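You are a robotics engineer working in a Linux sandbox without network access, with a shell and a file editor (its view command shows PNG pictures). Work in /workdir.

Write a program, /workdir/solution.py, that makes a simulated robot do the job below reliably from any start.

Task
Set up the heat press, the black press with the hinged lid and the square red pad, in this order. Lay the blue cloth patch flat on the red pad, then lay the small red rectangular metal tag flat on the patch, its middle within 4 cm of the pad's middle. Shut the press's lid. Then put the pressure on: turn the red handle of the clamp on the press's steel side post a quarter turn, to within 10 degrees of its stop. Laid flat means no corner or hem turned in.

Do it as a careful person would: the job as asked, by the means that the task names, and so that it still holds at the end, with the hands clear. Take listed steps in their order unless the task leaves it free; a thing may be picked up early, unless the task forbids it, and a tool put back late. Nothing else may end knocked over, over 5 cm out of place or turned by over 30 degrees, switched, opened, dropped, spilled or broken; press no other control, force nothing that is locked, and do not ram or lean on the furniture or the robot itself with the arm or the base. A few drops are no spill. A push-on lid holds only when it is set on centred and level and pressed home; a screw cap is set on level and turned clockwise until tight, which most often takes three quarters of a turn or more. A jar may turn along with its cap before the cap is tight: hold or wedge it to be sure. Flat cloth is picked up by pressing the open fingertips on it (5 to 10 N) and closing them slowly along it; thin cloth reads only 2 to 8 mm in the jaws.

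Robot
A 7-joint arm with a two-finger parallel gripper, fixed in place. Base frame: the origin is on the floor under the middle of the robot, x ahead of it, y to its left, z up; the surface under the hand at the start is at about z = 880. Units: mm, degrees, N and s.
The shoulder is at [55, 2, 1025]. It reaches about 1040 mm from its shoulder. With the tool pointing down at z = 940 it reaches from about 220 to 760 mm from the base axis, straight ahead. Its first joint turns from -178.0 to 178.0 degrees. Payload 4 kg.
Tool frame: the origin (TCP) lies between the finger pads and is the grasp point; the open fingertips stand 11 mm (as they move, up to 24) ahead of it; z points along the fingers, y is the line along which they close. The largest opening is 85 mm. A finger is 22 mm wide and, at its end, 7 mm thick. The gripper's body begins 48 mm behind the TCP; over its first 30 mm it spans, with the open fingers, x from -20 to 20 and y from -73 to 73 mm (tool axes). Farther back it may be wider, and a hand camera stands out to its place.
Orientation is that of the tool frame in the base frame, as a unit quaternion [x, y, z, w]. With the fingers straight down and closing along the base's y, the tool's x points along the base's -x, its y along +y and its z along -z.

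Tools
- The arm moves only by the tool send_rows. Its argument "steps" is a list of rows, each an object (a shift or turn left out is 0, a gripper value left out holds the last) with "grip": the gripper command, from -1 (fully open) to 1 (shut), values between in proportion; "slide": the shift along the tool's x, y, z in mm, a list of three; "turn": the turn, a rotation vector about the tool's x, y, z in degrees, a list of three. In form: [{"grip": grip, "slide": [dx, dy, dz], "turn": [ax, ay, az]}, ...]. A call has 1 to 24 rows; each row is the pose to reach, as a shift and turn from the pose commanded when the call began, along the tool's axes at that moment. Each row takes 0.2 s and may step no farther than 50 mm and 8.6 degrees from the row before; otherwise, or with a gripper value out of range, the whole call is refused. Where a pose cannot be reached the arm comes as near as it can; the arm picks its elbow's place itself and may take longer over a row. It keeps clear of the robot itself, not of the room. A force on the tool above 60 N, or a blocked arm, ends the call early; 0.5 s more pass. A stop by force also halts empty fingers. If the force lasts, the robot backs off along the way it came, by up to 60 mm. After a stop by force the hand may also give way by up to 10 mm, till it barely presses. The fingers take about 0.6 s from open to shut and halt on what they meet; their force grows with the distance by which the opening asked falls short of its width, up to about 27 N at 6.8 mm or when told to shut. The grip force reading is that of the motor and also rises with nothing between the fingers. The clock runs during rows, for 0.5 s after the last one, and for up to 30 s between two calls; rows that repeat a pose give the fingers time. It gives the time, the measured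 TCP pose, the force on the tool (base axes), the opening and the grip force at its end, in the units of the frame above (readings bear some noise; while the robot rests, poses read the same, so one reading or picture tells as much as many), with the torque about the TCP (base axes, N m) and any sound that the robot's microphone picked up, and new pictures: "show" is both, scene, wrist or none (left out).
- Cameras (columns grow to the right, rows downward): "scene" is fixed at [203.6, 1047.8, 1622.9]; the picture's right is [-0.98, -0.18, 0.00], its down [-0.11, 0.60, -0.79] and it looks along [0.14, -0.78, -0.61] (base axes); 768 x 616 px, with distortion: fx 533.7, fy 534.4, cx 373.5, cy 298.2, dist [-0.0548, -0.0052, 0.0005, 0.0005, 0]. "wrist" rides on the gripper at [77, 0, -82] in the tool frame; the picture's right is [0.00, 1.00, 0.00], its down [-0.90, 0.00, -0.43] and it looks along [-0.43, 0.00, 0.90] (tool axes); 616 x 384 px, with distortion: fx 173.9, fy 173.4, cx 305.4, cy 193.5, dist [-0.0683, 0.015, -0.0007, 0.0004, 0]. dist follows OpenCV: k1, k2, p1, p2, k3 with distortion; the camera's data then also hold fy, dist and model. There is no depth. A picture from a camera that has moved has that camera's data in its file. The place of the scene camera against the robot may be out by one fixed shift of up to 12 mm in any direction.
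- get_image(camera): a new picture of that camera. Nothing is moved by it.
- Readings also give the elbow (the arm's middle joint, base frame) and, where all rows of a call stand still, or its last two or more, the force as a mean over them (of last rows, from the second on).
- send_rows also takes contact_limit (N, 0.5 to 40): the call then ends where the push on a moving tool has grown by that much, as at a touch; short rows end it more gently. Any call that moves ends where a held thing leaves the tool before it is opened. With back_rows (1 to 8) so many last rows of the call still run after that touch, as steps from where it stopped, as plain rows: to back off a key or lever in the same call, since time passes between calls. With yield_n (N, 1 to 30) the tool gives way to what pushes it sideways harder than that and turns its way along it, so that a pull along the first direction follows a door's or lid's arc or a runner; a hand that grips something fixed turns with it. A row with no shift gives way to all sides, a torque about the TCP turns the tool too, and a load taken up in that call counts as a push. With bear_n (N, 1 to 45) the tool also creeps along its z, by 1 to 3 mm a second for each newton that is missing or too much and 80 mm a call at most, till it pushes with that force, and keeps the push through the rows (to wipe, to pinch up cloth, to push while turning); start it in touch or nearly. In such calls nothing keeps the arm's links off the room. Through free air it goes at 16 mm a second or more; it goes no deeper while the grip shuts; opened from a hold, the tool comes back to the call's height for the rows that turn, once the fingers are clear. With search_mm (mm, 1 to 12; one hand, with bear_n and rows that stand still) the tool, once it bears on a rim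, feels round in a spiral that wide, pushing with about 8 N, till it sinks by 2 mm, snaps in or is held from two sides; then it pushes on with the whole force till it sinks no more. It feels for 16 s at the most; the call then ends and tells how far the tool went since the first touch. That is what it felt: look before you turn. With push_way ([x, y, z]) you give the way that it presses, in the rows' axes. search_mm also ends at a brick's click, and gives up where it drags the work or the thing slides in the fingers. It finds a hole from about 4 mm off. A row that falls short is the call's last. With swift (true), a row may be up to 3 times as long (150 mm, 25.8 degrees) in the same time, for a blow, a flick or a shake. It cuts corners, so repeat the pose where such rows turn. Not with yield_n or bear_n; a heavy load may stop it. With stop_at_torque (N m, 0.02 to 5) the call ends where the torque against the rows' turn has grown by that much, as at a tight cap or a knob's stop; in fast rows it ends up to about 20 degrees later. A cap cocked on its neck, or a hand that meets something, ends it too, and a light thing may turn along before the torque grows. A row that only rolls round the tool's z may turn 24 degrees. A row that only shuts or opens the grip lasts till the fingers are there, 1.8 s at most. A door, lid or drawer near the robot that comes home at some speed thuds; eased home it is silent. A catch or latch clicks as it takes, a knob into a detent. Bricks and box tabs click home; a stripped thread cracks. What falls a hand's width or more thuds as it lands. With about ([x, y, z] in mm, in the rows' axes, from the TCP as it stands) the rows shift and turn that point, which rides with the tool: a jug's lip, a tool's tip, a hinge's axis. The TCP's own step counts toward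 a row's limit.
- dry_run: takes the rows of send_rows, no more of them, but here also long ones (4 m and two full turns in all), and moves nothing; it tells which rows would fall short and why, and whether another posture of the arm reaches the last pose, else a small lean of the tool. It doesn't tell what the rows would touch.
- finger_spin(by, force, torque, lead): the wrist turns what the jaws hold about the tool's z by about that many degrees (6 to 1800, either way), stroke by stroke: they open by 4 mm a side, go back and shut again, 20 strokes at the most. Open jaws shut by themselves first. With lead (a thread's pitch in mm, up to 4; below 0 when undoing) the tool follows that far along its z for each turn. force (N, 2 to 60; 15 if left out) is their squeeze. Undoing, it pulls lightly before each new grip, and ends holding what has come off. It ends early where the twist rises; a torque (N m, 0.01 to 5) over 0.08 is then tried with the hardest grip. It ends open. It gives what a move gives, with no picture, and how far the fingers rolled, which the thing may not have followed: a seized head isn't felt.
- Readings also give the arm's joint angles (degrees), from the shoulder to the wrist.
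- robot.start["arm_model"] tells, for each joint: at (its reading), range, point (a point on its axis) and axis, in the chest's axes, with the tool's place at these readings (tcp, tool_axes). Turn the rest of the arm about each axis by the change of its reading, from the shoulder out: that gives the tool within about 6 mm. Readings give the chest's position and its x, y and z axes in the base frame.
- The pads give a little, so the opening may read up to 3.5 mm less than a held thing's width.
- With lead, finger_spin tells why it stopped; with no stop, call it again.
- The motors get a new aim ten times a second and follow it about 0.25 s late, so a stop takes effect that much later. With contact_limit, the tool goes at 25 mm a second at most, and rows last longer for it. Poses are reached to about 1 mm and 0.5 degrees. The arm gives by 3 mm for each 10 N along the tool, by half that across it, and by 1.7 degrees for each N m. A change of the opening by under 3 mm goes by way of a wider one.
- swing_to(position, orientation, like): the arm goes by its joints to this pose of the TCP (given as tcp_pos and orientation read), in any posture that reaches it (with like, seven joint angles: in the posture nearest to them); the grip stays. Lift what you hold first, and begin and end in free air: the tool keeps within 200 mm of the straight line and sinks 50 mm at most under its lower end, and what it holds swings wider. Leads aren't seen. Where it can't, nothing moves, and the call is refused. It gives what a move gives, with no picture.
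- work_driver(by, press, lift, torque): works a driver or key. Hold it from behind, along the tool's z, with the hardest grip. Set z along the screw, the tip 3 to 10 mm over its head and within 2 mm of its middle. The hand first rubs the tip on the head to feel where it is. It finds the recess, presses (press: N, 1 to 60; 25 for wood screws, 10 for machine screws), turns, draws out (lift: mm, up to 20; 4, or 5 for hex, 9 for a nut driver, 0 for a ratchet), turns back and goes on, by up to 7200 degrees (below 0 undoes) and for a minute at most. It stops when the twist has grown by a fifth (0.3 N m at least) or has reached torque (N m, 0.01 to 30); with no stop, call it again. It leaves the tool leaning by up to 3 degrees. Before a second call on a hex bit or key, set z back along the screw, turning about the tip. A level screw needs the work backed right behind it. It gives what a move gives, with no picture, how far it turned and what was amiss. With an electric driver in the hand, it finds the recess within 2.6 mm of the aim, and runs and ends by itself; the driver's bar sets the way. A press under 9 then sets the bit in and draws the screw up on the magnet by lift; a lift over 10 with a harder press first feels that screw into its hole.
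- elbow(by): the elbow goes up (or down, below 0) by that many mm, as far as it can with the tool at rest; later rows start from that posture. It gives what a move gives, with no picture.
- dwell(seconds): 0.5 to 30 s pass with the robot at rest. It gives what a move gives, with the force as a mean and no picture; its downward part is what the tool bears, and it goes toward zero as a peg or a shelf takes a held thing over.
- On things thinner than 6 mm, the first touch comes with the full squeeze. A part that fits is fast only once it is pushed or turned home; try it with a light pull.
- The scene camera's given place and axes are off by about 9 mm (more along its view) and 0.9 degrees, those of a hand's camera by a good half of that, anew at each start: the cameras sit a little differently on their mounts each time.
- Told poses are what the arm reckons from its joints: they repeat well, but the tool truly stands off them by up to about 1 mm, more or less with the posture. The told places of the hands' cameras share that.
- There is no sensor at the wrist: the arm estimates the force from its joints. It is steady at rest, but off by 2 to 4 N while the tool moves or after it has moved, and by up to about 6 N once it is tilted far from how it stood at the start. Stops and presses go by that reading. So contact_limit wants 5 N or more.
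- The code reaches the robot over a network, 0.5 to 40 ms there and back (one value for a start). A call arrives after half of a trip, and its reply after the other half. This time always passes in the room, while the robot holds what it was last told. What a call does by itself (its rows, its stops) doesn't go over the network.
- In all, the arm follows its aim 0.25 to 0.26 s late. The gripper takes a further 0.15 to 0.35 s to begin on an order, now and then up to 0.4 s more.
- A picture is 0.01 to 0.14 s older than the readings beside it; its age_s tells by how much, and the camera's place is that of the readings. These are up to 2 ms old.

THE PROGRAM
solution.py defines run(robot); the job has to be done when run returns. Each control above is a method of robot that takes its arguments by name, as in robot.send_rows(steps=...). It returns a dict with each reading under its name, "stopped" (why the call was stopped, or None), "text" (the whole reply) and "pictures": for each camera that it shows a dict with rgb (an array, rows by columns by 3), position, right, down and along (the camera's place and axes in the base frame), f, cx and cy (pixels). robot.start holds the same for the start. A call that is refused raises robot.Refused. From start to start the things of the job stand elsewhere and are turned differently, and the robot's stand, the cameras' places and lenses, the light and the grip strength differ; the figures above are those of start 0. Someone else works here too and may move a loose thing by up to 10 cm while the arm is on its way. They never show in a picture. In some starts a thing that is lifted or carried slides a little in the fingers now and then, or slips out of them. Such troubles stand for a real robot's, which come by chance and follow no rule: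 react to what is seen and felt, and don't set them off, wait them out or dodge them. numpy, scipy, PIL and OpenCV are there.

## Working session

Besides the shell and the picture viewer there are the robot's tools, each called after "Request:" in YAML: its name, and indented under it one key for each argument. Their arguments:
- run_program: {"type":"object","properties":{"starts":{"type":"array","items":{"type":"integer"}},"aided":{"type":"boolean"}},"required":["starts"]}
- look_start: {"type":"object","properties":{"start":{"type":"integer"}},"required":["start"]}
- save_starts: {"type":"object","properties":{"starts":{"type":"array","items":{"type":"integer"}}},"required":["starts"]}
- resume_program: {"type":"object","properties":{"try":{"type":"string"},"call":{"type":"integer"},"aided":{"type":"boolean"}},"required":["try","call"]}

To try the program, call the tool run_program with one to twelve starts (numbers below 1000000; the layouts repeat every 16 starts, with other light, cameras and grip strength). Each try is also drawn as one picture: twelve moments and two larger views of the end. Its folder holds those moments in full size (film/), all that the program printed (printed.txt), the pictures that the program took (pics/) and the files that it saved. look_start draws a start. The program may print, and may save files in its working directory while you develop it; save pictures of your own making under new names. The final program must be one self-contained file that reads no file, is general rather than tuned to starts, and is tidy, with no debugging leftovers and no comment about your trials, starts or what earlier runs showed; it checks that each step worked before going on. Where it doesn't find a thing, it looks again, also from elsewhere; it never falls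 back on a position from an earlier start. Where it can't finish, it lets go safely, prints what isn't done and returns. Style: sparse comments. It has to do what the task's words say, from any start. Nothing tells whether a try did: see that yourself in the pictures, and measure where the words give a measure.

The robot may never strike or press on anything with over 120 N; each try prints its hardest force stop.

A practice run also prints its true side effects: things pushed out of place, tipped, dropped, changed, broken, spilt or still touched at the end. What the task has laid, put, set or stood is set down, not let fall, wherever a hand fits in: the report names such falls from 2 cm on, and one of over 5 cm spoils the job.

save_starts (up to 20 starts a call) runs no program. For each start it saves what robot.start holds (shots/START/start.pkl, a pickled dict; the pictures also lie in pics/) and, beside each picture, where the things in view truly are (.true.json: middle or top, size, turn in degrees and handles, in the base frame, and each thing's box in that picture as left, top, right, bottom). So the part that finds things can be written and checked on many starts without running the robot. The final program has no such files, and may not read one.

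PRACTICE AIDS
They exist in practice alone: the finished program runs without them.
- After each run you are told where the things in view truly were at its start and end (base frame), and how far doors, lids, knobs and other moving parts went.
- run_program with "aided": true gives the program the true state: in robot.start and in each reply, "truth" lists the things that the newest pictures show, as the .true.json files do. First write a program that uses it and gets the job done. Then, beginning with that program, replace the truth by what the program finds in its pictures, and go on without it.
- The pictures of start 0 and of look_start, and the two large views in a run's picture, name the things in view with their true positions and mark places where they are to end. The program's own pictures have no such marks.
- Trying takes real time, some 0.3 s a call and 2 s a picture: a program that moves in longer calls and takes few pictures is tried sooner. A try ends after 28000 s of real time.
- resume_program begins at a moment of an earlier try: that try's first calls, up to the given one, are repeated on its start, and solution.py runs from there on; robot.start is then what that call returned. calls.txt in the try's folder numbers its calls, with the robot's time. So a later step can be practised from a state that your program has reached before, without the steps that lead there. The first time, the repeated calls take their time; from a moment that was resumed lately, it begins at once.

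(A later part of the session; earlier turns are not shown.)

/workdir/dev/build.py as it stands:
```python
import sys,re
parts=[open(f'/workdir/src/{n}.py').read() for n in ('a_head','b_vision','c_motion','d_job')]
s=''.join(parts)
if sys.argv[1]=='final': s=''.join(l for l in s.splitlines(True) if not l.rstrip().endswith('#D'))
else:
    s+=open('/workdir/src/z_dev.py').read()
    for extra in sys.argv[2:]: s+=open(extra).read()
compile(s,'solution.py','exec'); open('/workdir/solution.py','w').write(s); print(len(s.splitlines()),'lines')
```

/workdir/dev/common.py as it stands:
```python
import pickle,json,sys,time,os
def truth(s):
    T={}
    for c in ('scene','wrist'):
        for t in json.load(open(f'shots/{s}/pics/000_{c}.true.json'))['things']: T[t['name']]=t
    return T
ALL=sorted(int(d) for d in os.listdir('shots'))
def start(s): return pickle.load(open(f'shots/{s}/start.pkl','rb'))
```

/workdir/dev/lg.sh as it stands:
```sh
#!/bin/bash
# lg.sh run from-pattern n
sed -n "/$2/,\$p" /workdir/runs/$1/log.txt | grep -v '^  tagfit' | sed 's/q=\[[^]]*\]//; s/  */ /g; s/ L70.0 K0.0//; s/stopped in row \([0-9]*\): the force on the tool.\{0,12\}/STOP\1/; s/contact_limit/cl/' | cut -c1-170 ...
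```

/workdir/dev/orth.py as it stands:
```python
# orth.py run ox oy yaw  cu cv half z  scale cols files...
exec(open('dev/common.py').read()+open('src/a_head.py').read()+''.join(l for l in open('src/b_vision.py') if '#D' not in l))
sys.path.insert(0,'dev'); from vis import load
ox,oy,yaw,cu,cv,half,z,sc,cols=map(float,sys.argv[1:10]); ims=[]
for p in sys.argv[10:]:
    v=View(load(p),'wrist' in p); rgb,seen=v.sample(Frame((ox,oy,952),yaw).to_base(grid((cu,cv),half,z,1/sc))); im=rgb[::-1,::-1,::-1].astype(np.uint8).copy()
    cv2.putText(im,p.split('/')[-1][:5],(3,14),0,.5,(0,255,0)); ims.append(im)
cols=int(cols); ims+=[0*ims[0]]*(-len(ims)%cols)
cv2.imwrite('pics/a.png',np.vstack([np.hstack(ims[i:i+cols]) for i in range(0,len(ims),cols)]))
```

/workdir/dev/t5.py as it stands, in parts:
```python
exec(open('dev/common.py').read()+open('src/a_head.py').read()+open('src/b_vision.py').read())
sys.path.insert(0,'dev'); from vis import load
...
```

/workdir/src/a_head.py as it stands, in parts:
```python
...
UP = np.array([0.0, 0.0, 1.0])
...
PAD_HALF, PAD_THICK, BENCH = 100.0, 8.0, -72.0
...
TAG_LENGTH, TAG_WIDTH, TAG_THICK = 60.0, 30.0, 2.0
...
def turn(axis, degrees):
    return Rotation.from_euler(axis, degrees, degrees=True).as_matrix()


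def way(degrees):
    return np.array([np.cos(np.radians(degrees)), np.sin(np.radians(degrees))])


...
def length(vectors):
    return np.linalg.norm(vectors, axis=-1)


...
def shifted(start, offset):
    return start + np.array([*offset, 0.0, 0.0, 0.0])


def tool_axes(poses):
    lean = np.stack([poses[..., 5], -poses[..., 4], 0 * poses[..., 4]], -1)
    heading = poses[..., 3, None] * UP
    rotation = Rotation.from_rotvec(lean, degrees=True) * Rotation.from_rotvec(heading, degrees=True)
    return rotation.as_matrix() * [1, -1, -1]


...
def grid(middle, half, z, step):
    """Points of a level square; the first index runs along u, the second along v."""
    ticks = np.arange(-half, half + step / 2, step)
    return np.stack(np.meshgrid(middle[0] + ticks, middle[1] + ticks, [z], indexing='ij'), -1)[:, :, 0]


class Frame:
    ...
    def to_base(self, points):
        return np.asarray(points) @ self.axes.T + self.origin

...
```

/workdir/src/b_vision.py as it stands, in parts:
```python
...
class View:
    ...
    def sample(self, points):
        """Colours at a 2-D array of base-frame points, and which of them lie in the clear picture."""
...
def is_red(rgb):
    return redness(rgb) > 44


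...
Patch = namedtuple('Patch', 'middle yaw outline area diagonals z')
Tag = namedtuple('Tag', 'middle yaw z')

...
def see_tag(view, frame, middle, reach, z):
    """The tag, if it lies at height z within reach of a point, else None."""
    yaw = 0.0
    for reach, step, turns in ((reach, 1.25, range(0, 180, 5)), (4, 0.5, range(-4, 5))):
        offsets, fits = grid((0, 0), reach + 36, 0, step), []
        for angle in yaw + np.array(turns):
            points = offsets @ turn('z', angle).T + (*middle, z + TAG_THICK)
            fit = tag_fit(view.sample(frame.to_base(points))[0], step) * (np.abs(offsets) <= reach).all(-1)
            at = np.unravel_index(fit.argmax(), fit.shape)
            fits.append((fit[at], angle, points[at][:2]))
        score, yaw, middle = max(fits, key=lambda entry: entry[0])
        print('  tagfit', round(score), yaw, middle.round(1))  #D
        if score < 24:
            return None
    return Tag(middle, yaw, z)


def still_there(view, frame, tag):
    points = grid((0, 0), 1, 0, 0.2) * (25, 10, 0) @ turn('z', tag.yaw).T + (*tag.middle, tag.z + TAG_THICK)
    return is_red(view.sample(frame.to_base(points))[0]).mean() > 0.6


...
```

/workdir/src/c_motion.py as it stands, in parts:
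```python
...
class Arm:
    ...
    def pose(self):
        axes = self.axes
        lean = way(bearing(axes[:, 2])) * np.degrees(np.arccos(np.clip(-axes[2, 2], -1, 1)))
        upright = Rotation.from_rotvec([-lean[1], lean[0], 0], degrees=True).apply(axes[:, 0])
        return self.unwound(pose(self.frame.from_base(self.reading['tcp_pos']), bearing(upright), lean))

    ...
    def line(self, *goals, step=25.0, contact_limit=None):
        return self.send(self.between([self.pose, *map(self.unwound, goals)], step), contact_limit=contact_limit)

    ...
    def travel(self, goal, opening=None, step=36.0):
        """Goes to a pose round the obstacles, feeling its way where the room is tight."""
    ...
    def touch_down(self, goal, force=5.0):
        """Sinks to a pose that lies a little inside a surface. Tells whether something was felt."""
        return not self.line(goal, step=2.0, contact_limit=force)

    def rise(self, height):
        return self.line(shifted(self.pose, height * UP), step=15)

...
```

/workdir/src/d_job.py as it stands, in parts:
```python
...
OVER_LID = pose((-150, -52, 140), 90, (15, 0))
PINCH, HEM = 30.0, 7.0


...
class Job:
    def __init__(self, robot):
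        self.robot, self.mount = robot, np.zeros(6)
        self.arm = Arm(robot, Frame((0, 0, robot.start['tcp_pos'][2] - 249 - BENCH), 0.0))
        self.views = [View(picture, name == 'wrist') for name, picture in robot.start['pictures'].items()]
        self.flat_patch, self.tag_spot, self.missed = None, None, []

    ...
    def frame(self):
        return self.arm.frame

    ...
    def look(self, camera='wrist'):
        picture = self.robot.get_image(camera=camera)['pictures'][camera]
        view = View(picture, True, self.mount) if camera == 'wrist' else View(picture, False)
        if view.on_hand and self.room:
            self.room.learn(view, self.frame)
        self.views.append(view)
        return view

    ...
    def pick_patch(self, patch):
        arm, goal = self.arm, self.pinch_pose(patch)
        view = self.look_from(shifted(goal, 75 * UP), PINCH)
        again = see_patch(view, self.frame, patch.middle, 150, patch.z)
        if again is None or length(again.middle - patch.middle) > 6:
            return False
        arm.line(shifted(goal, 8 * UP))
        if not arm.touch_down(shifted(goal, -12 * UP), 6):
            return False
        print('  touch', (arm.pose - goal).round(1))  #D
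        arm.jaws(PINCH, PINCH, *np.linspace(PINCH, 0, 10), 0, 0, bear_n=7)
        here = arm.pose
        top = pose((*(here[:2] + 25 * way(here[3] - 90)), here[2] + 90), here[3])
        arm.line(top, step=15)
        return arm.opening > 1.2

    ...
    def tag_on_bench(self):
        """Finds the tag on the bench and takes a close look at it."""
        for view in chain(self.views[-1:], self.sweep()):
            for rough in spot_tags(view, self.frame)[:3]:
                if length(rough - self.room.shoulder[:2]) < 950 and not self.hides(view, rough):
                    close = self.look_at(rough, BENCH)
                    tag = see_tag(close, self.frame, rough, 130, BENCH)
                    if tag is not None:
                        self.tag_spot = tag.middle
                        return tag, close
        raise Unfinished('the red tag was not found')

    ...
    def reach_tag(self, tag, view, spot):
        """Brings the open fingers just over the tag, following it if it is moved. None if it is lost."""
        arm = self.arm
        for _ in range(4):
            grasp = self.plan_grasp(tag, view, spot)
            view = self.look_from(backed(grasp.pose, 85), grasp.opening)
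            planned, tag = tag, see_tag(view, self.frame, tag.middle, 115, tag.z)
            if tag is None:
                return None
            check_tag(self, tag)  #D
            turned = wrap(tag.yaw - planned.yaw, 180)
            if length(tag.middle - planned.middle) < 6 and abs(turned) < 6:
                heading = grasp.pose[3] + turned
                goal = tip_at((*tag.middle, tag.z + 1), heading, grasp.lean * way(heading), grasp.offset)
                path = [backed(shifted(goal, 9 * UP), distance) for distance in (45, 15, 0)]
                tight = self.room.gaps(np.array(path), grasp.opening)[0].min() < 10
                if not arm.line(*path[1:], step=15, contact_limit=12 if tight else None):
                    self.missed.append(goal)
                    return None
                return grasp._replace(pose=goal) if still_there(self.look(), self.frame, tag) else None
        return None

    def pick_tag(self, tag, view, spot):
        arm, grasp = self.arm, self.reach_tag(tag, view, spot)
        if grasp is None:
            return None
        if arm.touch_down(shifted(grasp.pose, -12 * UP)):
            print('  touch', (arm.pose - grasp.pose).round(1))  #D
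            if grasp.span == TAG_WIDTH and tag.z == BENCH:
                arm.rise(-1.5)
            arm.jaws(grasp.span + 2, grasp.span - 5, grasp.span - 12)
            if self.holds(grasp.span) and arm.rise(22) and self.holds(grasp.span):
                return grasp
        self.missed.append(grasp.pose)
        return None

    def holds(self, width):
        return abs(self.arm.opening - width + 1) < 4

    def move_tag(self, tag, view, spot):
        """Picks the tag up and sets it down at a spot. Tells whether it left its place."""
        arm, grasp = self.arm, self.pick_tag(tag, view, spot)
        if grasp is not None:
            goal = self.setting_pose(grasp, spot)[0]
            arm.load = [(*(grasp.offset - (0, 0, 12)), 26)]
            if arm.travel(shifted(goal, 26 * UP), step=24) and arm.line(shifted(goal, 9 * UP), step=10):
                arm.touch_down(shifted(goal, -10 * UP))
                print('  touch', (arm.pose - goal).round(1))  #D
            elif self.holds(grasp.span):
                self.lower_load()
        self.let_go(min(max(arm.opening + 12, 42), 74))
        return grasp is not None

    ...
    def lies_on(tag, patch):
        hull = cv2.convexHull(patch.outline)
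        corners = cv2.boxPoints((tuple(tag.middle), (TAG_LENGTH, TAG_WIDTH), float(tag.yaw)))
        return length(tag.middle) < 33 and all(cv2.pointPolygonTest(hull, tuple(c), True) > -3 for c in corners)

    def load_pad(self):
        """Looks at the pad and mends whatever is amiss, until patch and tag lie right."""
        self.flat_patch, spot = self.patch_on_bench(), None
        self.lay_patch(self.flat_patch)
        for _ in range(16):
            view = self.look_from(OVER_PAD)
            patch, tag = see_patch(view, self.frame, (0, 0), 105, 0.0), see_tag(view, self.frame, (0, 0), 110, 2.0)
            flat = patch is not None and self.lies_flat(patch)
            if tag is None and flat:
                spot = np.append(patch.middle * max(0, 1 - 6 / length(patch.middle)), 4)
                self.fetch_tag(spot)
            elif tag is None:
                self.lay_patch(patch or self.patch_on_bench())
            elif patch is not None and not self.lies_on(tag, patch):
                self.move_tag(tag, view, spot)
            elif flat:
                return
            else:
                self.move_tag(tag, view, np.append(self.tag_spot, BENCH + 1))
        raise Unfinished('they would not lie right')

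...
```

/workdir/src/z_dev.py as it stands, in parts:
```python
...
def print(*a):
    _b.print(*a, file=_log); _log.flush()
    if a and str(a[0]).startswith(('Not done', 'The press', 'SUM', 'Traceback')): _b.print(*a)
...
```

```bash
cd /workdir && dev/lg.sh 013_start0 'SUM frame' 200 | grep -v '^travel' | cut -c1-150 | sed -n 1,110p; ls runs/013_start0/pics | head -80 | tr '\n' ' '
```

```text
SUM frame err [-0.8 0.7 -1.6] 0.04 mount [-0.5 1.5 -7.6 0. 0.2 -0.1]
[11] send_6 t=29 p=[276 332 989] F=[ 0 1 -1] o=85.2 
[12] pic wrist 
[13] send_1 t=30 p=[274 364 988] F=[ 0 0 -3] o=85.2 
[14] pic wrist 
[15] send_2 t=31 p=[243 398 980] F=[ 0 0 -2] o=30.4 
[16] pic wrist 
[17] send_3 t=32 p=[243 400 914] F=[ 1 -2 0] o=30.4 
[18] send_11 {'cl': 6} t=34 p=[243 400 907] F=[2 1 2] o=30.4 STOP7
 touch [ 0.3 0.4 2.3 0. -0.1 0.1]
[19] send_14 {'bear_n': 7} t=38 p=[244 401 907] F=[0 0 6] o=4.3 C[-220,167,-67]0.85 T[-89,437,-71]y105t0
[20] send_7 t=40 p=[268 398 992] F=[-2 0 -3] o=4.3 C[-215,164,-6]0.25 T[-89,437,-71]y105t0
[21] send_14 t=43 p=[ 456 231 1074] F=[-1 0 -1] o=4.3 C[-15,-3,78]0.25 T[-89,437,-71]y105t0
[22] send_3 t=44 p=[ 496 232 1035] F=[-1 0 -1] o=4.3 C[30,-3,42]0.35 T[-89,437,-71]y105t0
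[23] send_12 t=47 p=[463 230 994] F=[ 0 0 -4] o=4.3 C[-2,-3,10]0.78 T[-89,437,-71]y105t0
[24] send_3 t=49 p=[463 230 994] F=[ 1 0 -3] o=70.0 C[-8,-4,3]1.0 T[-89,437,-71]y105t0
[25] send_3 t=50 p=[ 460 231 1039] F=[-2 0 -2] o=70.0 
[26] send_2 t=52 p=[ 434 178 1030] F=[ 1 1 -2] o=70.0 
[27] pic wrist 
 patch [-5.5 -4.2] 10607.125 [136.7 147.6] ref 10424.375 [135.5 145.8]
[28] pic scene 
[29] send_12 t=56 p=[ 335 584 1028] F=[-1 1 -2] o=70.0 
[30] pic wrist 
 grasp 19.9 0.0 [-89. 438. -50. 195. 23. 6.] -24 68.0 (array([1.4]), array([35.5]))
[31] send_14 t=60 p=[362 659 978] F=[-2 -1 -3] o=68.8 
[32] pic wrist 
SUM tag err [-0.9 0.2 -1.6] 0.0
[33] send_6 {'cl': 12} t=64 p=[393 668 908] F=[-1 1 -1] o=68.8 
[34] pic wrist 
[35] send_11 {'cl': 5.0} t=66 p=[393 668 900] F=[-2 0 0] o=68.4 STOP8
 touch [-1.4 0.6 -0. -0.1 -0. 0.1]
[36] send_3 t=68 p=[394 667 902] F=[-4 -2 1] o=59.5 
[37] send_2 t=69 p=[395 667 922] F=[-1 1 -4] o=59.5 C[-8,-4,3]1.0 T[-87,438,-51]y105t1
[38] send_24 t=75 p=[ 294 253 1001] F=[-2 1 -2] o=59.5 C[-8,-4,3]1.0 T[-189,24,27]y106t0
[39] send_9 t=77 p=[ 484 229 1001] F=[-1 1 -2] o=59.5 C[-8,-4,3]1.0 T[1,0,27]y105t0
[40] send_2 t=78 p=[483 230 984] F=[-1 -1 -1] o=59.5 C[-8,-4,3]1.0 T[0,1,10]y105t0
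[41] send_10 {'cl': 5.0} t=80 p=[484 231 978] F=[-1 -1 2] o=59.5 STOP8C[-7,-4,4]1.0 T[1,1,4]y105t1
 touch [ 0.6 0.6 2.8 -0. -0.2 -0.2]
[42] send_3 t=82 p=[483 230 977] F=[ 0 0 -2] o=72.0 C[-8,-1,4]1.0 T[13,4,6]y130t3
[43] send_3 t=83 p=[ 465 226 1018] F=[ 1 0 -4] o=72.0 C[-8,-1,4]1.0 T[13,4,6]y131t1
[44] send_20 t=88 p=[ 435 178 1031] F=[ 0 1 -1] o=72.0 
[45] pic wrist 
 patch [-10.3 -3.1] 8460.375 [137.9 147.2] ref 10424.375 [135.5 145.8]
 grasp 6.1 2.5 [ 6. 14. 27. 131. 19. -22.] -29 44.0 (array([22.4]), array([169.9]))
[46] send_9 t=90 p=[ 462 277 1051] F=[-2 1 -3] o=43.9 
[47] pic wrist 
SUM tag err [ 1.7 -2.7 -4.6] 0.0
[48] send_6 t=92 p=[491 241 987] F=[0 1 1] o=43.9 
[49] pic wrist 
[50] send_11 {'cl': 5.0} t=94 p=[491 242 980] F=[-1 0 -1] o=44.4 STOP8C[-7,-1,4]1.0 T[13,3,6]y130t1
 touch [ 1.1 0. 1.8 0. 0. -0. ]
[51] send_3 t=96 p=[491 243 981] F=[ 0 -2 2] o=30.4 C[-4,1,4]0.93 T[14,4,6]y135t1
[52] send_2 t=97 p=[ 491 242 1001] F=[ 0 -1 -1] o=30.4 C[-7,5,3]1.0 T[13,4,27]y135t1
[53] send_24 t=103 p=[ 294 598 1001] F=[ 0 1 -3] o=30.4 C[-7,5,3]1.0 T[-180,366,26]y176t2
[54] send_8 t=105 p=[381 669 930] F=[-2 0 -3] o=30.4 C[-7,5,3]1.0 T[-92,439,-45]y-176t0
[55] send_2 t=106 p=[381 668 912] F=[-1 1 -1] o=30.4 C[-7,5,3]1.0 T[-93,438,-58]y-178t23
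[56] send_10 {'cl': 5.0} t=107 p=[381 668 912] F=[-3 0 -2] o=30.4 STOP4C[-7,5,3]1.0 T[-93,438,-59]y-178t23
 touch [-0.3 -0.3 8.2 -0.2 0.1 0.1]
[57] send_3 t=108 p=[381 668 912] F=[-2 1 -3] o=42.0 C[-7,5,3]1.0 T[-95,437,-71]y179t0
[58] send_3 t=110 p=[360 668 951] F=[ 1 1 -3] o=42.0 
[59] send_24 t=115 p=[ 400 178 1032] F=[ 0 1 -2] o=42.0 
[60] send_1 t=117 p=[ 433 179 1030] F=[ 1 -2 -3] o=42.0 
[61] pic wrist 
 patch [-4.5 4.8] 10602.375 [135.8 148.2] ref 10424.375 [135.5 145.8]
[62] pic scene 
[63] send_12 t=121 p=[ 338 573 1027] F=[ 0 1 -1] o=42.0 
[64] pic wrist 
 grasp 5.9 0.0 [-99. 438. -47. 179. 29. -1.] -29 44.0 (array([20.4]), array([15.3]))
[65] send_17 t=126 p=[343 671 979] F=[-2 0 -3] o=43.9 
[66] pic wrist 
SUM tag err [-1.6 1.6 -1.6] 0.0
[67] send_6 t=129 p=[385 668 913] F=[ 0 0 -3] o=43.9 
[68] pic wrist 
[69] send_11 {'cl': 5.0} t=131 p=[385 668 905] F=[-3 1 1] o=43.9 STOP8
 touch [ 0.6 -0.4 0.9 0.1 0.2 -0.1]
[70] send_1 t=132 p=[385 668 905] F=[-3 0 3] o=43.9 
[71] send_3 t=134 p=[384 670 906] F=[-1 2 4] o=29.5 C[-7,5,3]1.0 T[-95,440,-71]y178t0
[72] send_2 t=134 p=[384 668 924] F=[ 0 3 -4] o=29.5 C[-7,5,3]1.0 T[-95,438,-53]y178t0
[73] send_24 t=140 p=[ 294 254 1004] F=[ 0 2 -2] o=29.5 C[-7,5,3]1.0 T[-186,24,27]y179t0
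[74] send_9 t=143 p=[ 479 232 1005] F=[ 0 0 -4] o=29.5 C[-7,5,3]1.0 T[-1,1,28]y179t0
[75] send_2 t=144 p=[479 231 988] F=[ 1 1 -1] o=29.5 C[-7,5,3]1.0 T[-1,1,10]y179t0
[76] send_10 {'cl': 5.0} t=146 p=[480 232 982] F=[-1 1 0] o=29.5 STOP8C[-7,5,3]1.0 T[0,1,4]y179t0
 touch [0.7 0.4 3. 0.1 0.1 0.1]
[77] send_3 t=148 p=[480 231 981] F=[-1 0 -2] o=42.4 C[-7,5,3]1.0 T[0,2,6]y178t0
[78] send_3 t=150 p=[ 459 231 1020] F=[ 0 0 -2] o=42.4 C[-7,4,3]1.0 T[-1,2,6]y178t0
[79] send_15 t=153 p=[ 434 178 1031] F=[-2 1 -4] o=42.4 
[80] pic wrist 
 patch [-5.3 3.9] 10631.875 [136.7 147.6] ref 10424.375 [135.5 145.8]
[81] send_13 t=157 p=[ 475 231 1304] F=[ 1 0 -2] o=42.4 
[82] send_8 {'cl': 15} t=161 p=[ 531 231 1248] F=[ 0 -1 -2] o=42.4 
[83] send_2 t=162 p=[ 532 231 1248] F=[ 2 -1 0] o=15.6 C[-7,4,3]1.0 T[-1,2,6]y178t0 L69.8 K0.0
[84] send_24 t=167 p=[ 360 231 1088] F=[ 4 2 -1] o=15.6 C[-7,4,3]1.0 T[-1,2,6]y178t0 L21.5 K0.0
[85] send_7 t=169 p=[ 342 230 1022] F=[3 5 0] o=15.6 C[-7,4,3]1.0 T[-1,2,6]y178t0 L7.4 K0.0
[86] send_22 {'cl': 9} t=173 p=[339 231 991] F=[4 1 2] o=15.6 STOP17[-7,4,2]1.0 T[0,2,4]y178t1 L1.3 K0.0
 lid 2.0889699041340553
[87] send_3 t=175 p=[339 231 991] F=[ 0 0 -1] o=36.4 C[-7,4,2]1.0 T[0,2,4]y178t1 L1.4 K0.0
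[88] send_3 t=176 p=[ 322 230 1033] F=[ 0 1 -2] o=36.4 
[89] send_3 t=178 p=[ 335 178 1090] F=[-1 2 -2] o=36.0 
[90] pic wrist 
[91] send_5 t=180 p=[ 428 41 1102] F=[-1 -1 0] o=45.1 
[92] pic wrist 
 clamp 0.0
[93] send_2 t=181 p=[ 429 39 1074] F=[ 2 0 -1] o=45.1 
[94] send_6 {'cl': 15} t=184 p=[ 430 40 1019] F=[-1 0 -3] o=45.1 
[95] send_2 t=185 p=[ 430 40 1019] F=[-1 0 -3] o=17.6 C[-7,4,2]1.0 T[0,2,4]y178t1 L1.4 K0.5
[96] send_23 t=190 p=[ 355 114 1021] F=[ 1 -6 2] o=17.6 C[-7,4,1]1.0 T[0,2,2]y178t1 L0.8 K90.0
[97] send_3 t=192 p=[ 355 114 1021] F=[-1 -1 -1] o=44.9 
[98] send_3 t=194 p=[ 354 115 1064] F=[-1 1 -2] o=44.9 
[99] send_2 t=195 p=[ 354 115 1124] F=[ 0 2 -1] o=44.9 
[100] pic wrist 
000_scene.json 000_scene.png 000_wrist.json 000_wrist.png 004_wrist.json 004_wrist.png 008_wrist.json 008_wrist.png 010_wrist.json 010_wrist.png 013_wrist.json 013_wrist.png 015_wrist.json 015_wrist.png 017_wrist.json 017_wrist.png 019_wrist.json 019_wrist.png 034_wrist.json 034_wrist.png 035_scene.json 035_scene.png 037_wrist.json 037_wrist.png 040_wrist.json 040_wrist.png 042_wrist.json 042_wrist.png 057_wrist.json 057_wrist.png 059_wrist.json 059_wrist.png 061_wrist.json 061_wrist.png 077_wrist.json 077_wrist.png 078_scene.json 078_scene.png 080_wrist.json 080_wrist.png 083_wrist.json 083_wrist.png 085_wrist.json 085_wrist.png 100_wrist.json 100_wrist.png 112_wrist.json 112_wrist.png 114_wrist.json 114_wrist.png 124_wrist.json 124_wrist.png 
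```

```bash
cd /workdir && grep -n "^fit" runs/013_start0/log.txt | tail -1; cat dev/mont.py | head -20; python3 dev/mont.py pics/a.png 3 1 - runs/013_start0/pics/{034,037,042,057,059,061}_wrist.png
```

```text
20:fit [484.2 230.7 950.4   0.   -0.5   1.5  -7.6   0.    0.2  -0.1] [60, 60, 60] [0.2 0.3 0.3]
import sys
from PIL import Image
# mont.py out cols scale [crop l,t,r,b|-] files...
out,cols,sc,crop=sys.argv[1],int(sys.argv[2]),float(sys.argv[3]),sys.argv[4]
ims=[Image.open(f).convert('RGB') for f in sys.argv[5:]]
if crop!='-': ims=[i.crop(tuple(map(int,crop.split(',')))) for i in ims]
ims=[i.resize((int(i.width*sc),int(i.height*sc)),Image.LANCZOS) for i in ims]
w=max(i.width for i in ims);h=max(i.height for i in ims)
m=Image.new('RGB',(cols*w,h*((len(ims)+cols-1)//cols)))
for k,i in enumerate(ims): m.paste(i,((k%cols)*w,(k//cols)*h))
m.save(out)
```

View /workdir/pics/a.png

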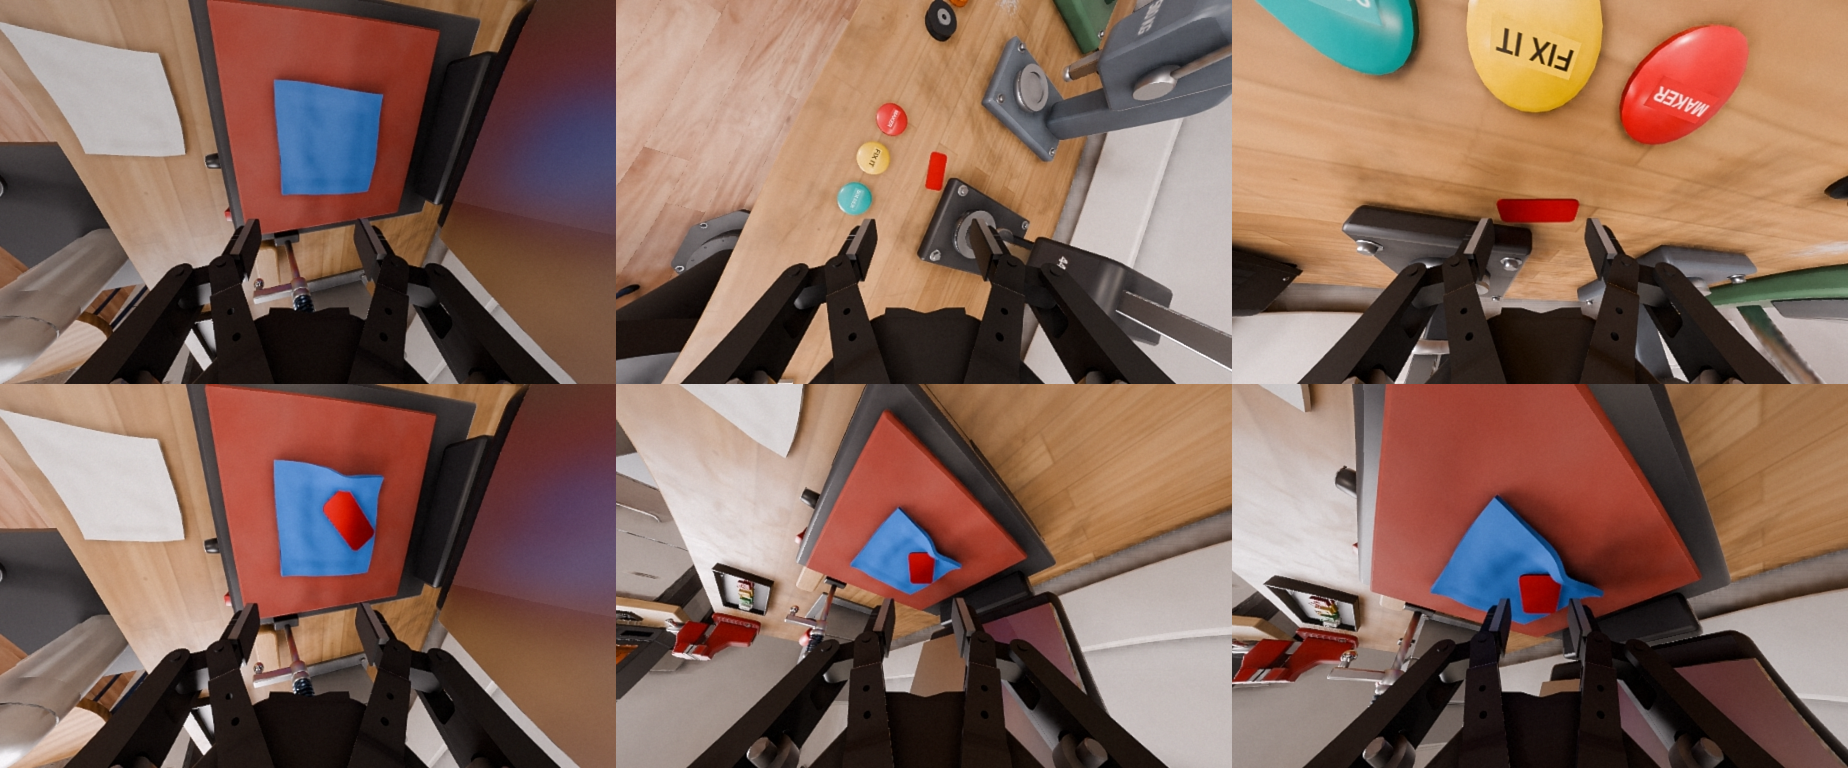

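```bash
cd /workdir && dev/lg.sh 013_start2 'SUM frame' 260 | grep -v '^travel' | cut -c1-140 | grep -E 'patch|touch|grasp|STOP|pic|T\[' | grep -v 'pic' | sed -n 1,100p; ls runs/013_start2/pics | grep png | tr '\n' ' '
```

```text
[18] send_10 {'cl': 6} t=33 p=[243 398 907] F=[ 0 -2 0] o=29.9 STOP6
 touch [ 0.2 0.7 3. 0. 0.2 -0. ]
[19] send_14 {'bear_n': 7} t=38 p=[243 399 907] F=[ 1 -2 6] o=4.0 C[-220,168,-67]0.89 T[-94,278,-71]y129t0
[20] send_7 t=40 p=[269 398 993] F=[ 1 0 -2] o=4.0 C[-219,166,-6]0.24 T[-94,278,-71]y129t0
[21] send_13 t=43 p=[ 454 229 1070] F=[ 0 0 -2] o=3.6 C[-20,-4,74]0.33 T[-94,278,-71]y129t0
[22] send_3 t=44 p=[ 495 230 1036] F=[ 0 0 -2] o=3.6 C[27,-3,42]0.39 T[-94,278,-71]y129t0
[23] send_12 t=47 p=[462 230 991] F=[ 1 -1 -1] o=3.6 C[-2,-3,9]0.86 T[-94,278,-71]y129t0
[24] send_3 t=49 p=[461 230 992] F=[ 0 -1 -1] o=70.9 C[-6,-3,3]1.0 T[-94,278,-71]y129t0
 patch [-4.7 -3.6] 10426.5 [135.8 145.9] ref 10282.1265335083 [133.8 144.8]
 grasp 3.9 0.6 [-94. 279. -50. 219. 15. 12.] -19 74.0 (array([16.]), array([33.8]))
[35] send_11 {'cl': 5.0} t=64 p=[389 508 897] F=[-1 0 0] o=74.9 STOP10
 touch [-0. -0.1 -2.1 0.1 0.2 0.2]
[36] send_3 t=66 p=[389 509 901] F=[ 0 -1 4] o=59.8 C[-6,-3,3]1.0 T[-95,279,-71]y129t0
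[37] send_2 t=67 p=[389 507 919] F=[ 0 0 -2] o=59.8 C[-6,-3,3]1.0 T[-95,278,-54]y129t0
[38] send_17 t=69 p=[ 401 478 1000] F=[ 1 0 -1] o=49.0 stopped in row 7: the held thing left the tool; th C[-6,-3,3]1.0 T[-94,279,-71]y128t0
 patch [-4.6 -3.2] 10404.875 [135.4 145.7] ref 10282.1265335083 [133.8 144.8]
 grasp 3.9 0.6 [-94. 280. -50. 218. 15. 12.] -19 74.0 (array([16.]), array([40.1]))
[50] send_11 {'cl': 5.0} t=88 p=[389 509 897] F=[0 0 0] o=74.2 STOP10
 touch [-0.2 0. -1.8 -0.1 0.1 0.1]
[51] send_3 t=90 p=[389 509 901] F=[ 0 -3 4] o=59.8 C[-6,-3,3]1.0 T[-94,280,-71]y128t0
[52] send_2 t=91 p=[390 509 918] F=[ 0 0 -2] o=59.8 C[-6,-3,3]1.0 T[-94,280,-54]y128t0
[53] send_17 t=95 p=[ 469 276 1000] F=[ 0 -2 -2] o=47.9 stopped in row 17: the held thing left the tool; t C[-6,-3,3]1.0 T[-16,55,5]y110t7
 patch [-4.2 -6.5] 9603.0 [135.4 145.8] ref 10282.1265335083 [133.8 144.8]
 grasp 2.4 0.6 [-14. 55. 28. 112. 7. -18.] -19 44.0 (array([22.3]), array([131.6]))
[62] send_11 {'cl': 5.0} t=108 p=[468 283 979] F=[ 0 -2 1] o=44.3 STOP8C[-6,-3,3]1.0 T[-16,55,5]y110t7 L69.9 K0.0
 touch [-0.1 -0.2 1.4 -0.1 -0.1 0. ]
[63] send_3 t=110 p=[467 284 980] F=[ 0 -2 3] o=29.9 C[-5,-2,3]1.0 T[-17,55,6]y110t8 L69.9 K0.0
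[64] send_2 t=111 p=[ 468 283 1000] F=[ 0 -1 -2] o=29.9 C[-4,-2,3]1.0 T[-17,54,26]y110t8 L69.9 K0.0
[65] send_6 t=113 p=[ 482 230 1004] F=[ 1 0 -1] o=29.9 C[-4,-2,3]1.0 T[-2,1,30]y134t8 L69.9 K0.0
[66] send_2 t=114 p=[483 231 987] F=[ 0 0 -1] o=29.9 C[-4,-2,3]1.0 T[-1,2,13]y134t8 L69.9 K0.0
[67] send_10 {'cl': 5.0} t=116 p=[483 230 980] F=[ 1 -2 1] o=29.9 STOP8C[-4,-2,4]1.0 T[-2,1,6]y134t8 L69.9 K0.0
 touch [ 0.1 0.4 2.2 0.1 -0.1 0.2]
[68] send_3 t=117 p=[482 230 980] F=[ 0 -1 1] o=42.1 C[-5,-2,5]0.99 T[0,-2,6]y135t0 L69.9 K0.0
[69] send_3 t=118 p=[ 473 241 1023] F=[ 0 -1 -1] o=42.1 C[-5,-2,5]1.0 T[-1,-1,6]y135t0 L69.9 K0.0
 patch [-2.3 -3.2] 9903.625 [135.6 136.3] ref 10282.1265335083 [133.8 144.8]
 grasp 2.4 0.8 [ 1. -1. 28. 135. 13. -13.] -19 44.0 (array([22.3]), array([189.6]))
[76] send_11 {'cl': 5.0} t=127 p=[484 227 979] F=[ 0 -1 2] o=43.9 STOP7
 touch [0.5 0.6 1.4 0.1 0. 0.2]
[77] send_3 t=129 p=[484 227 980] F=[ 1 -1 3] o=29.9 C[-4,-3,5]0.94 T[-2,-2,6]y134t0 L69.9 K0.0
[78] send_2 t=130 p=[ 483 227 1000] F=[ 2 -1 -2] o=29.9 C[-6,0,11]0.96 T[-3,-1,27]y134t0 L69.9 K0.0
[79] send_24 t=136 p=[389 509 927] F=[-1 0 -2] o=29.9 C[-143,294,-68]1.0 T[-98,279,-47]y-166t3 L69.9 K0.0
[80] send_2 t=136 p=[388 509 913] F=[ 0 1 -2] o=29.9 C[-143,294,-68]1.0 T[-98,279,-61]y-165t3 L69.9 K0.0
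[81] send_10 {'cl': 5.0} t=138 p=[389 510 908] F=[1 0 0] o=29.9 STOP7C[-143,294,-68]1.0 T[-98,280,-66]y-165t3 L69.9 K0.0
 touch [ 0.3 0.9 4.9 0.3 -0.1 0. ]
[82] send_3 t=140 p=[388 510 908] F=[ 0 0 -2] o=42.1 C[-144,297,-68]1.0 T[-100,285,-66]y-163t1 L69.9 K0.0
[83] send_3 t=141 p=[374 506 950] F=[ 1 -1 -2] o=42.1 C[-145,296,-68]1.0 T[-100,285,-66]y-163t1 L69.9 K0.0
[92] send_10 {'cl': 6} t=152 p=[309 516 907] F=[ 0 -2 0] o=29.9 STOP6C[-145,297,-68]1.0 T[-100,285,-66]y-163t1 L69.9 K0.0
 touch [-0.4 -0.3 2.9 0.1 0. 0. ]
[93] send_14 {'bear_n': 7} t=156 p=[310 517 907] F=[ 0 -1 8] o=4.7 C[-151,294,-67]0.87 T[-107,283,-66]y-161t1 L69.9 K0.0
[94] send_7 t=158 p=[330 529 991] F=[ 1 -1 -2] o=4.0 C[-151,293,-9]0.25 T[-99,284,-71]y-157t0 L69.9 K0.0
[95] send_17 t=162 p=[ 454 230 1073] F=[ 1 0 -2] o=4.0 C[-18,-6,75]0.3 T[-99,284,-71]y-157t0 L69.9 K0.0
[96] send_3 t=164 p=[ 494 231 1034] F=[ 0 0 -2] o=4.0 C[28,-6,39]0.37 T[-99,284,-71]y-157t0 L69.9 K0.0
[97] send_12 t=166 p=[463 229 993] F=[ 1 -1 -1] o=4.0 C[0,-9,8]0.84 T[-99,284,-71]y-157t0 L69.9 K0.0
[98] send_3 t=168 p=[463 229 993] F=[ 1 -1 -2] o=69.8 C[-5,-9,4]1.0 T[-99,284,-71]y-157t0 L69.9 K0.0
 patch [-3.1 -9.5] 10470.0 [135.7 145.6] ref 10282.1265335083 [133.8 144.8]
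 grasp 2.5 0.5 [-100. 283. -46. 203. 17. 7.] -19 44.0 (array([20.3]), array([125.]))
[109] send_11 {'cl': 5.0} t=183 p=[384 513 904] F=[ 0 0 -1] o=43.9 STOP8
 touch [ 0.5 -0. 0.8 0. -0.1 -0.2]
[111] send_3 t=185 p=[384 512 906] F=[2 0 3] o=29.5 C[-5,-9,4]1.0 T[-98,283,-71]y-157t0 L69.9 K0.0
[112] send_2 t=186 p=[384 512 924] F=[ 0 -2 -4] o=28.4 C[-5,-9,4]1.0 T[-99,283,-71]y-158t0 L69.9 K0.0
 patch [-3. -9.6] 10427.875 [135.3 145.6] ref 10282.1265335083 [133.8 144.8]
 grasp 2.5 0.5 [-100. 283. -46. 202. 18. 7.] -19 44.0 (array([20.3]), array([129.9]))
[125] send_11 {'cl': 5.0} t=206 p=[382 512 904] F=[0 0 0] o=43.9 STOP9
 touch [-1. 0.2 0.5 -0.2 -0. -0. ]
[127] send_3 t=208 p=[383 511 906] F=[ 0 -1 3] o=29.5 C[-5,-9,4]1.0 T[-98,283,-71]y-158t0 L69.9 K0.0
[128] send_2 t=209 p=[383 511 924] F=[ 0 0 -2] o=29.5 C[-5,-9,4]1.0 T[-98,283,-53]y-158t0 L69.9 K0.0
[129] send_17 t=213 p=[ 481 226 1004] F=[ 1 0 -2] o=29.5 C[-5,-9,4]1.0 T[0,-4,28]y-179t0 L69.9 K0.0
[130] send_2 t=214 p=[482 226 987] F=[ 0 0 -2] o=29.5 C[-5,-9,4]1.0 T[1,-4,10]y-179t0 L69.9 K0.0
[131] send_10 {'cl': 5.0} t=216 p=[482 226 981] F=[0 0 0] o=29.5 STOP7C[-5,-9,3]1.0 T[1,-3,5]y-179t1 L69.9 K0.0
 touch [0.4 0.3 2.6 0. 0.5 0.3]
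[132] send_3 t=218 p=[482 226 980] F=[ 1 -1 -2] o=42.5 C[-5,-9,3]1.0 T[1,-4,6]y-179t0 L69.9 K0.0
 patch [-3.5 -9.7] 10450.0 [135.7 145.6] ref 10282.1265335083 [133.8 144.8]
[138] send_2 t=231 p=[ 530 230 1247] F=[1 0 0] o=15.5 C[-5,-9,3]1.0 T[1,-4,6]y-179t0 L69.7 K0.0
[139] send_24 t=236 p=[ 359 229 1086] F=[ 2 -3 0] o=15.5 C[-5,-9,3]1.0 T[1,-4,6]y-179t0 L21.2 K0.0
[140] send_7 t=238 p=[ 340 230 1020] F=[ 5 -3 0] o=15.5 C[-5,-9,3]1.0 T[1,-4,6]y-179t0 L7.4 K0.0
[141] send_22 {'cl': 9} t=242 p=[338 229 991] F=[ 3 -1 0] o=15.5 STOP17[-5,-9,2]1.0 T[1,-4,3]y-179t1 L1.3 K0.0
[142] send_3 t=244 p=[338 230 990] F=[ 0 0 -1] o=36.4 C[-5,-9,2]1.0 T[1,-4,4]y-179t1 L1.4 K0.0
[150] send_2 t=254 p=[ 428 39 1019] F=[1 0 2] o=17.6 C[-5,-9,2]1.0 T[1,-4,4]y-179t1 L1.5 K1.1
[151] send_23 t=259 p=[ 351 114 1018] F=[ 1 -3 2] o=17.6 C[-5,-9,1]1.0 T[1,-4,2]y-179t1 L0.8 K89.8
[152] send_3 t=260 p=[ 351 115 1017] F=[ 1 -2 -2] o=44.6 C[-5,-9,1]1.0 T[1,-4,2]y-179t1 L0.8 K90.0
SUM end C[-5,-9,1]1.0 T[1,-4,2]y-179t1 L0.8 K90.0 cpu 13
000_scene.png 000_wrist.png 004_wrist.png 008_wrist.png 010_wrist.png 013_wrist.png 015_wrist.png 017_wrist.png 019_wrist.png 034_wrist.png 035_scene.png 037_wrist.png 040_wrist.png 042_wrist.png 052_wrist.png 053_scene.png 055_wrist.png 058_wrist.png 060_wrist.png 070_wrist.png 073_wrist.png 075_wrist.png 087_wrist.png 089_wrist.png 092_wrist.png 104_wrist.png 105_scene.png 107_wrist.png 109_wrist.png 122_wrist.png 123_scene.png 125_wrist.png 127_wrist.png 130_wrist.png 140_wrist.png 141_scene.png 143_wrist.png 145_wrist.png 147_wrist.png 160_wrist.png 172_wrist.png 174_wrist.png 183_wrist.png 
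```

```bash
cd /workdir && python3 dev/orth.py 484.2 230.7 0 0 0 110 2 2 4 runs/013_start2/pics/{034,070,087,160}_wrist.png runs/013_start0/pics/{034,057,077,100}_wrist.png
```

```text
(no output)
```

View /workdir/pics/a.png

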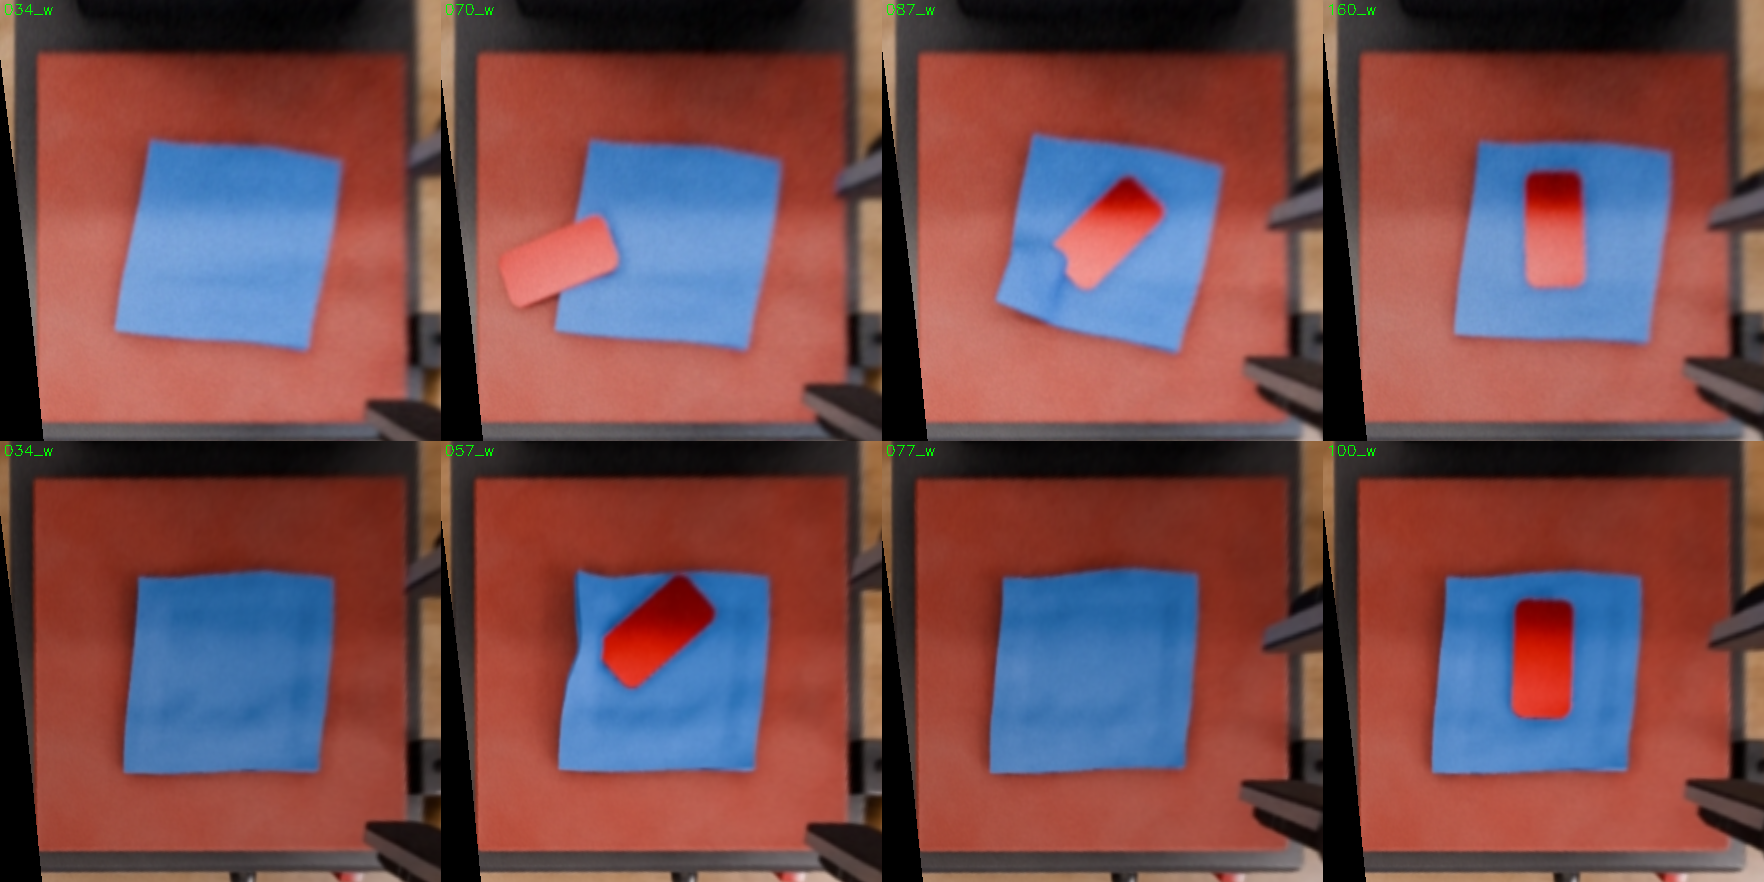

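```bash
cd /workdir && python3 - <<'E'
import re
def sub(f,a,b):
    s=open(f).read(); assert s.count(a)==1,(f,a,s.count(a)); open(f,'w').write(s.replace(a,b))
V,J='src/b_vision.py','src/d_job.py'
sub(V,"Tag = namedtuple('Tag', 'middle yaw z')","Tag = namedtuple('Tag', 'middle yaw outline z')")
sub(V,"    return Tag(middle, yaw, z)\n","    return Tag(middle, yaw, cv2.boxPoints((tuple(middle), (TAG_LENGTH, TAG_WIDTH), float(yaw))), z)\n")
sub(V,'''def still_there(view, frame, tag):
    points = grid((0, 0), 1, 0, 0.2) * (25, 10, 0) @ turn('z', tag.yaw).T + (*tag.middle, tag.z + TAG_THICK)
    return is_red(view.sample(frame.to_base(points))[0]).mean() > 0.6
''','''def still_there(view, frame, thing, has_colour):
    spots = thing.middle + np.multiply.outer(np.linspace(0.2, 0.7, 6), thing.outline - thing.middle)
    rgb, seen = view.sample(frame.to_base(np.insert(spots, 2, thing.z + 2, axis=-1)))
    print('  still', has_colour(rgb).sum(), seen.sum(), seen.size)  #D
    return has_colour(rgb).sum() > 0.8 * seen.sum()
''')
sub(J,"self.flat_patch, self.tag_spot, self.missed = None, None, []","self.flat_patch, self.missed = None, []")
sub(J,'''        if not arm.touch_down(shifted(goal, -12 * UP), 6):
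            return False
''','''        if not (still_there(self.look(), self.frame, again, is_blue) and arm.touch_down(shifted(goal, -12 * UP), 6)):
            return False
''')
sub(J,'''                    if tag is not None:
                        self.tag_spot = tag.middle
                        return tag, close
''','''                    if tag is not None:
                        return tag, close
''')
sub(J,"still_there(self.look(), self.frame, tag) else","still_there(self.look(), self.frame, tag, is_red) else")
sub(J,'''            if self.holds(grasp.span) and arm.rise(22) and self.holds(grasp.span):
                return grasp
''','''            felt = (arm.pose[2] - grasp.pose[2]) * UP
            if self.holds(grasp.span) and arm.rise(22) and self.holds(grasp.span):
                return grasp._replace(offset=grasp.offset - felt @ tool_axes(grasp.pose))
''')
sub(J,'''            if arm.travel(shifted(goal, 26 * UP), step=24) and arm.line(shifted(goal, 9 * UP), step=10):
                arm.touch_down(shifted(goal, -10 * UP))
''','''            if arm.travel(shifted(goal, 20 * UP), step=24) and arm.line(shifted(goal, 8 * UP), step=10):
                arm.touch_down(goal)
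''')
sub(J,'''        corners = cv2.boxPoints((tuple(tag.middle), (TAG_LENGTH, TAG_WIDTH), float(tag.yaw)))
        return length(tag.middle) < 33 and all(cv2.pointPolygonTest(hull, tuple(c), True) > -3 for c in corners)
''','''        return length(tag.middle) < 33 and all(cv2.pointPolygonTest(hull, tuple(c), True) > 2 for c in tag.outline)
''')
sub(J,"6 / length(patch.middle)), 4)","6 / length(patch.middle)), PATCH_THICK + SET_DOWN)")
sub(J,"np.append(self.tag_spot, BENCH + 1)","np.append(self.flat_patch.middle, BENCH + SET_DOWN)")
sub(J,"PINCH, HEM = 30.0, 7.0\n","PINCH, HEM, PATCH_THICK, SET_DOWN = 30.0, 7.0, 5.0, 2.5\n")
sub('src/c_motion.py','"""Sinks to a pose that lies a little inside a surface. Tells whether something was felt."""','"""Sinks gently to a pose. Tells whether something was felt on the way."""')
E
python3 dev/build.py dev
```

```text
972 lines
```

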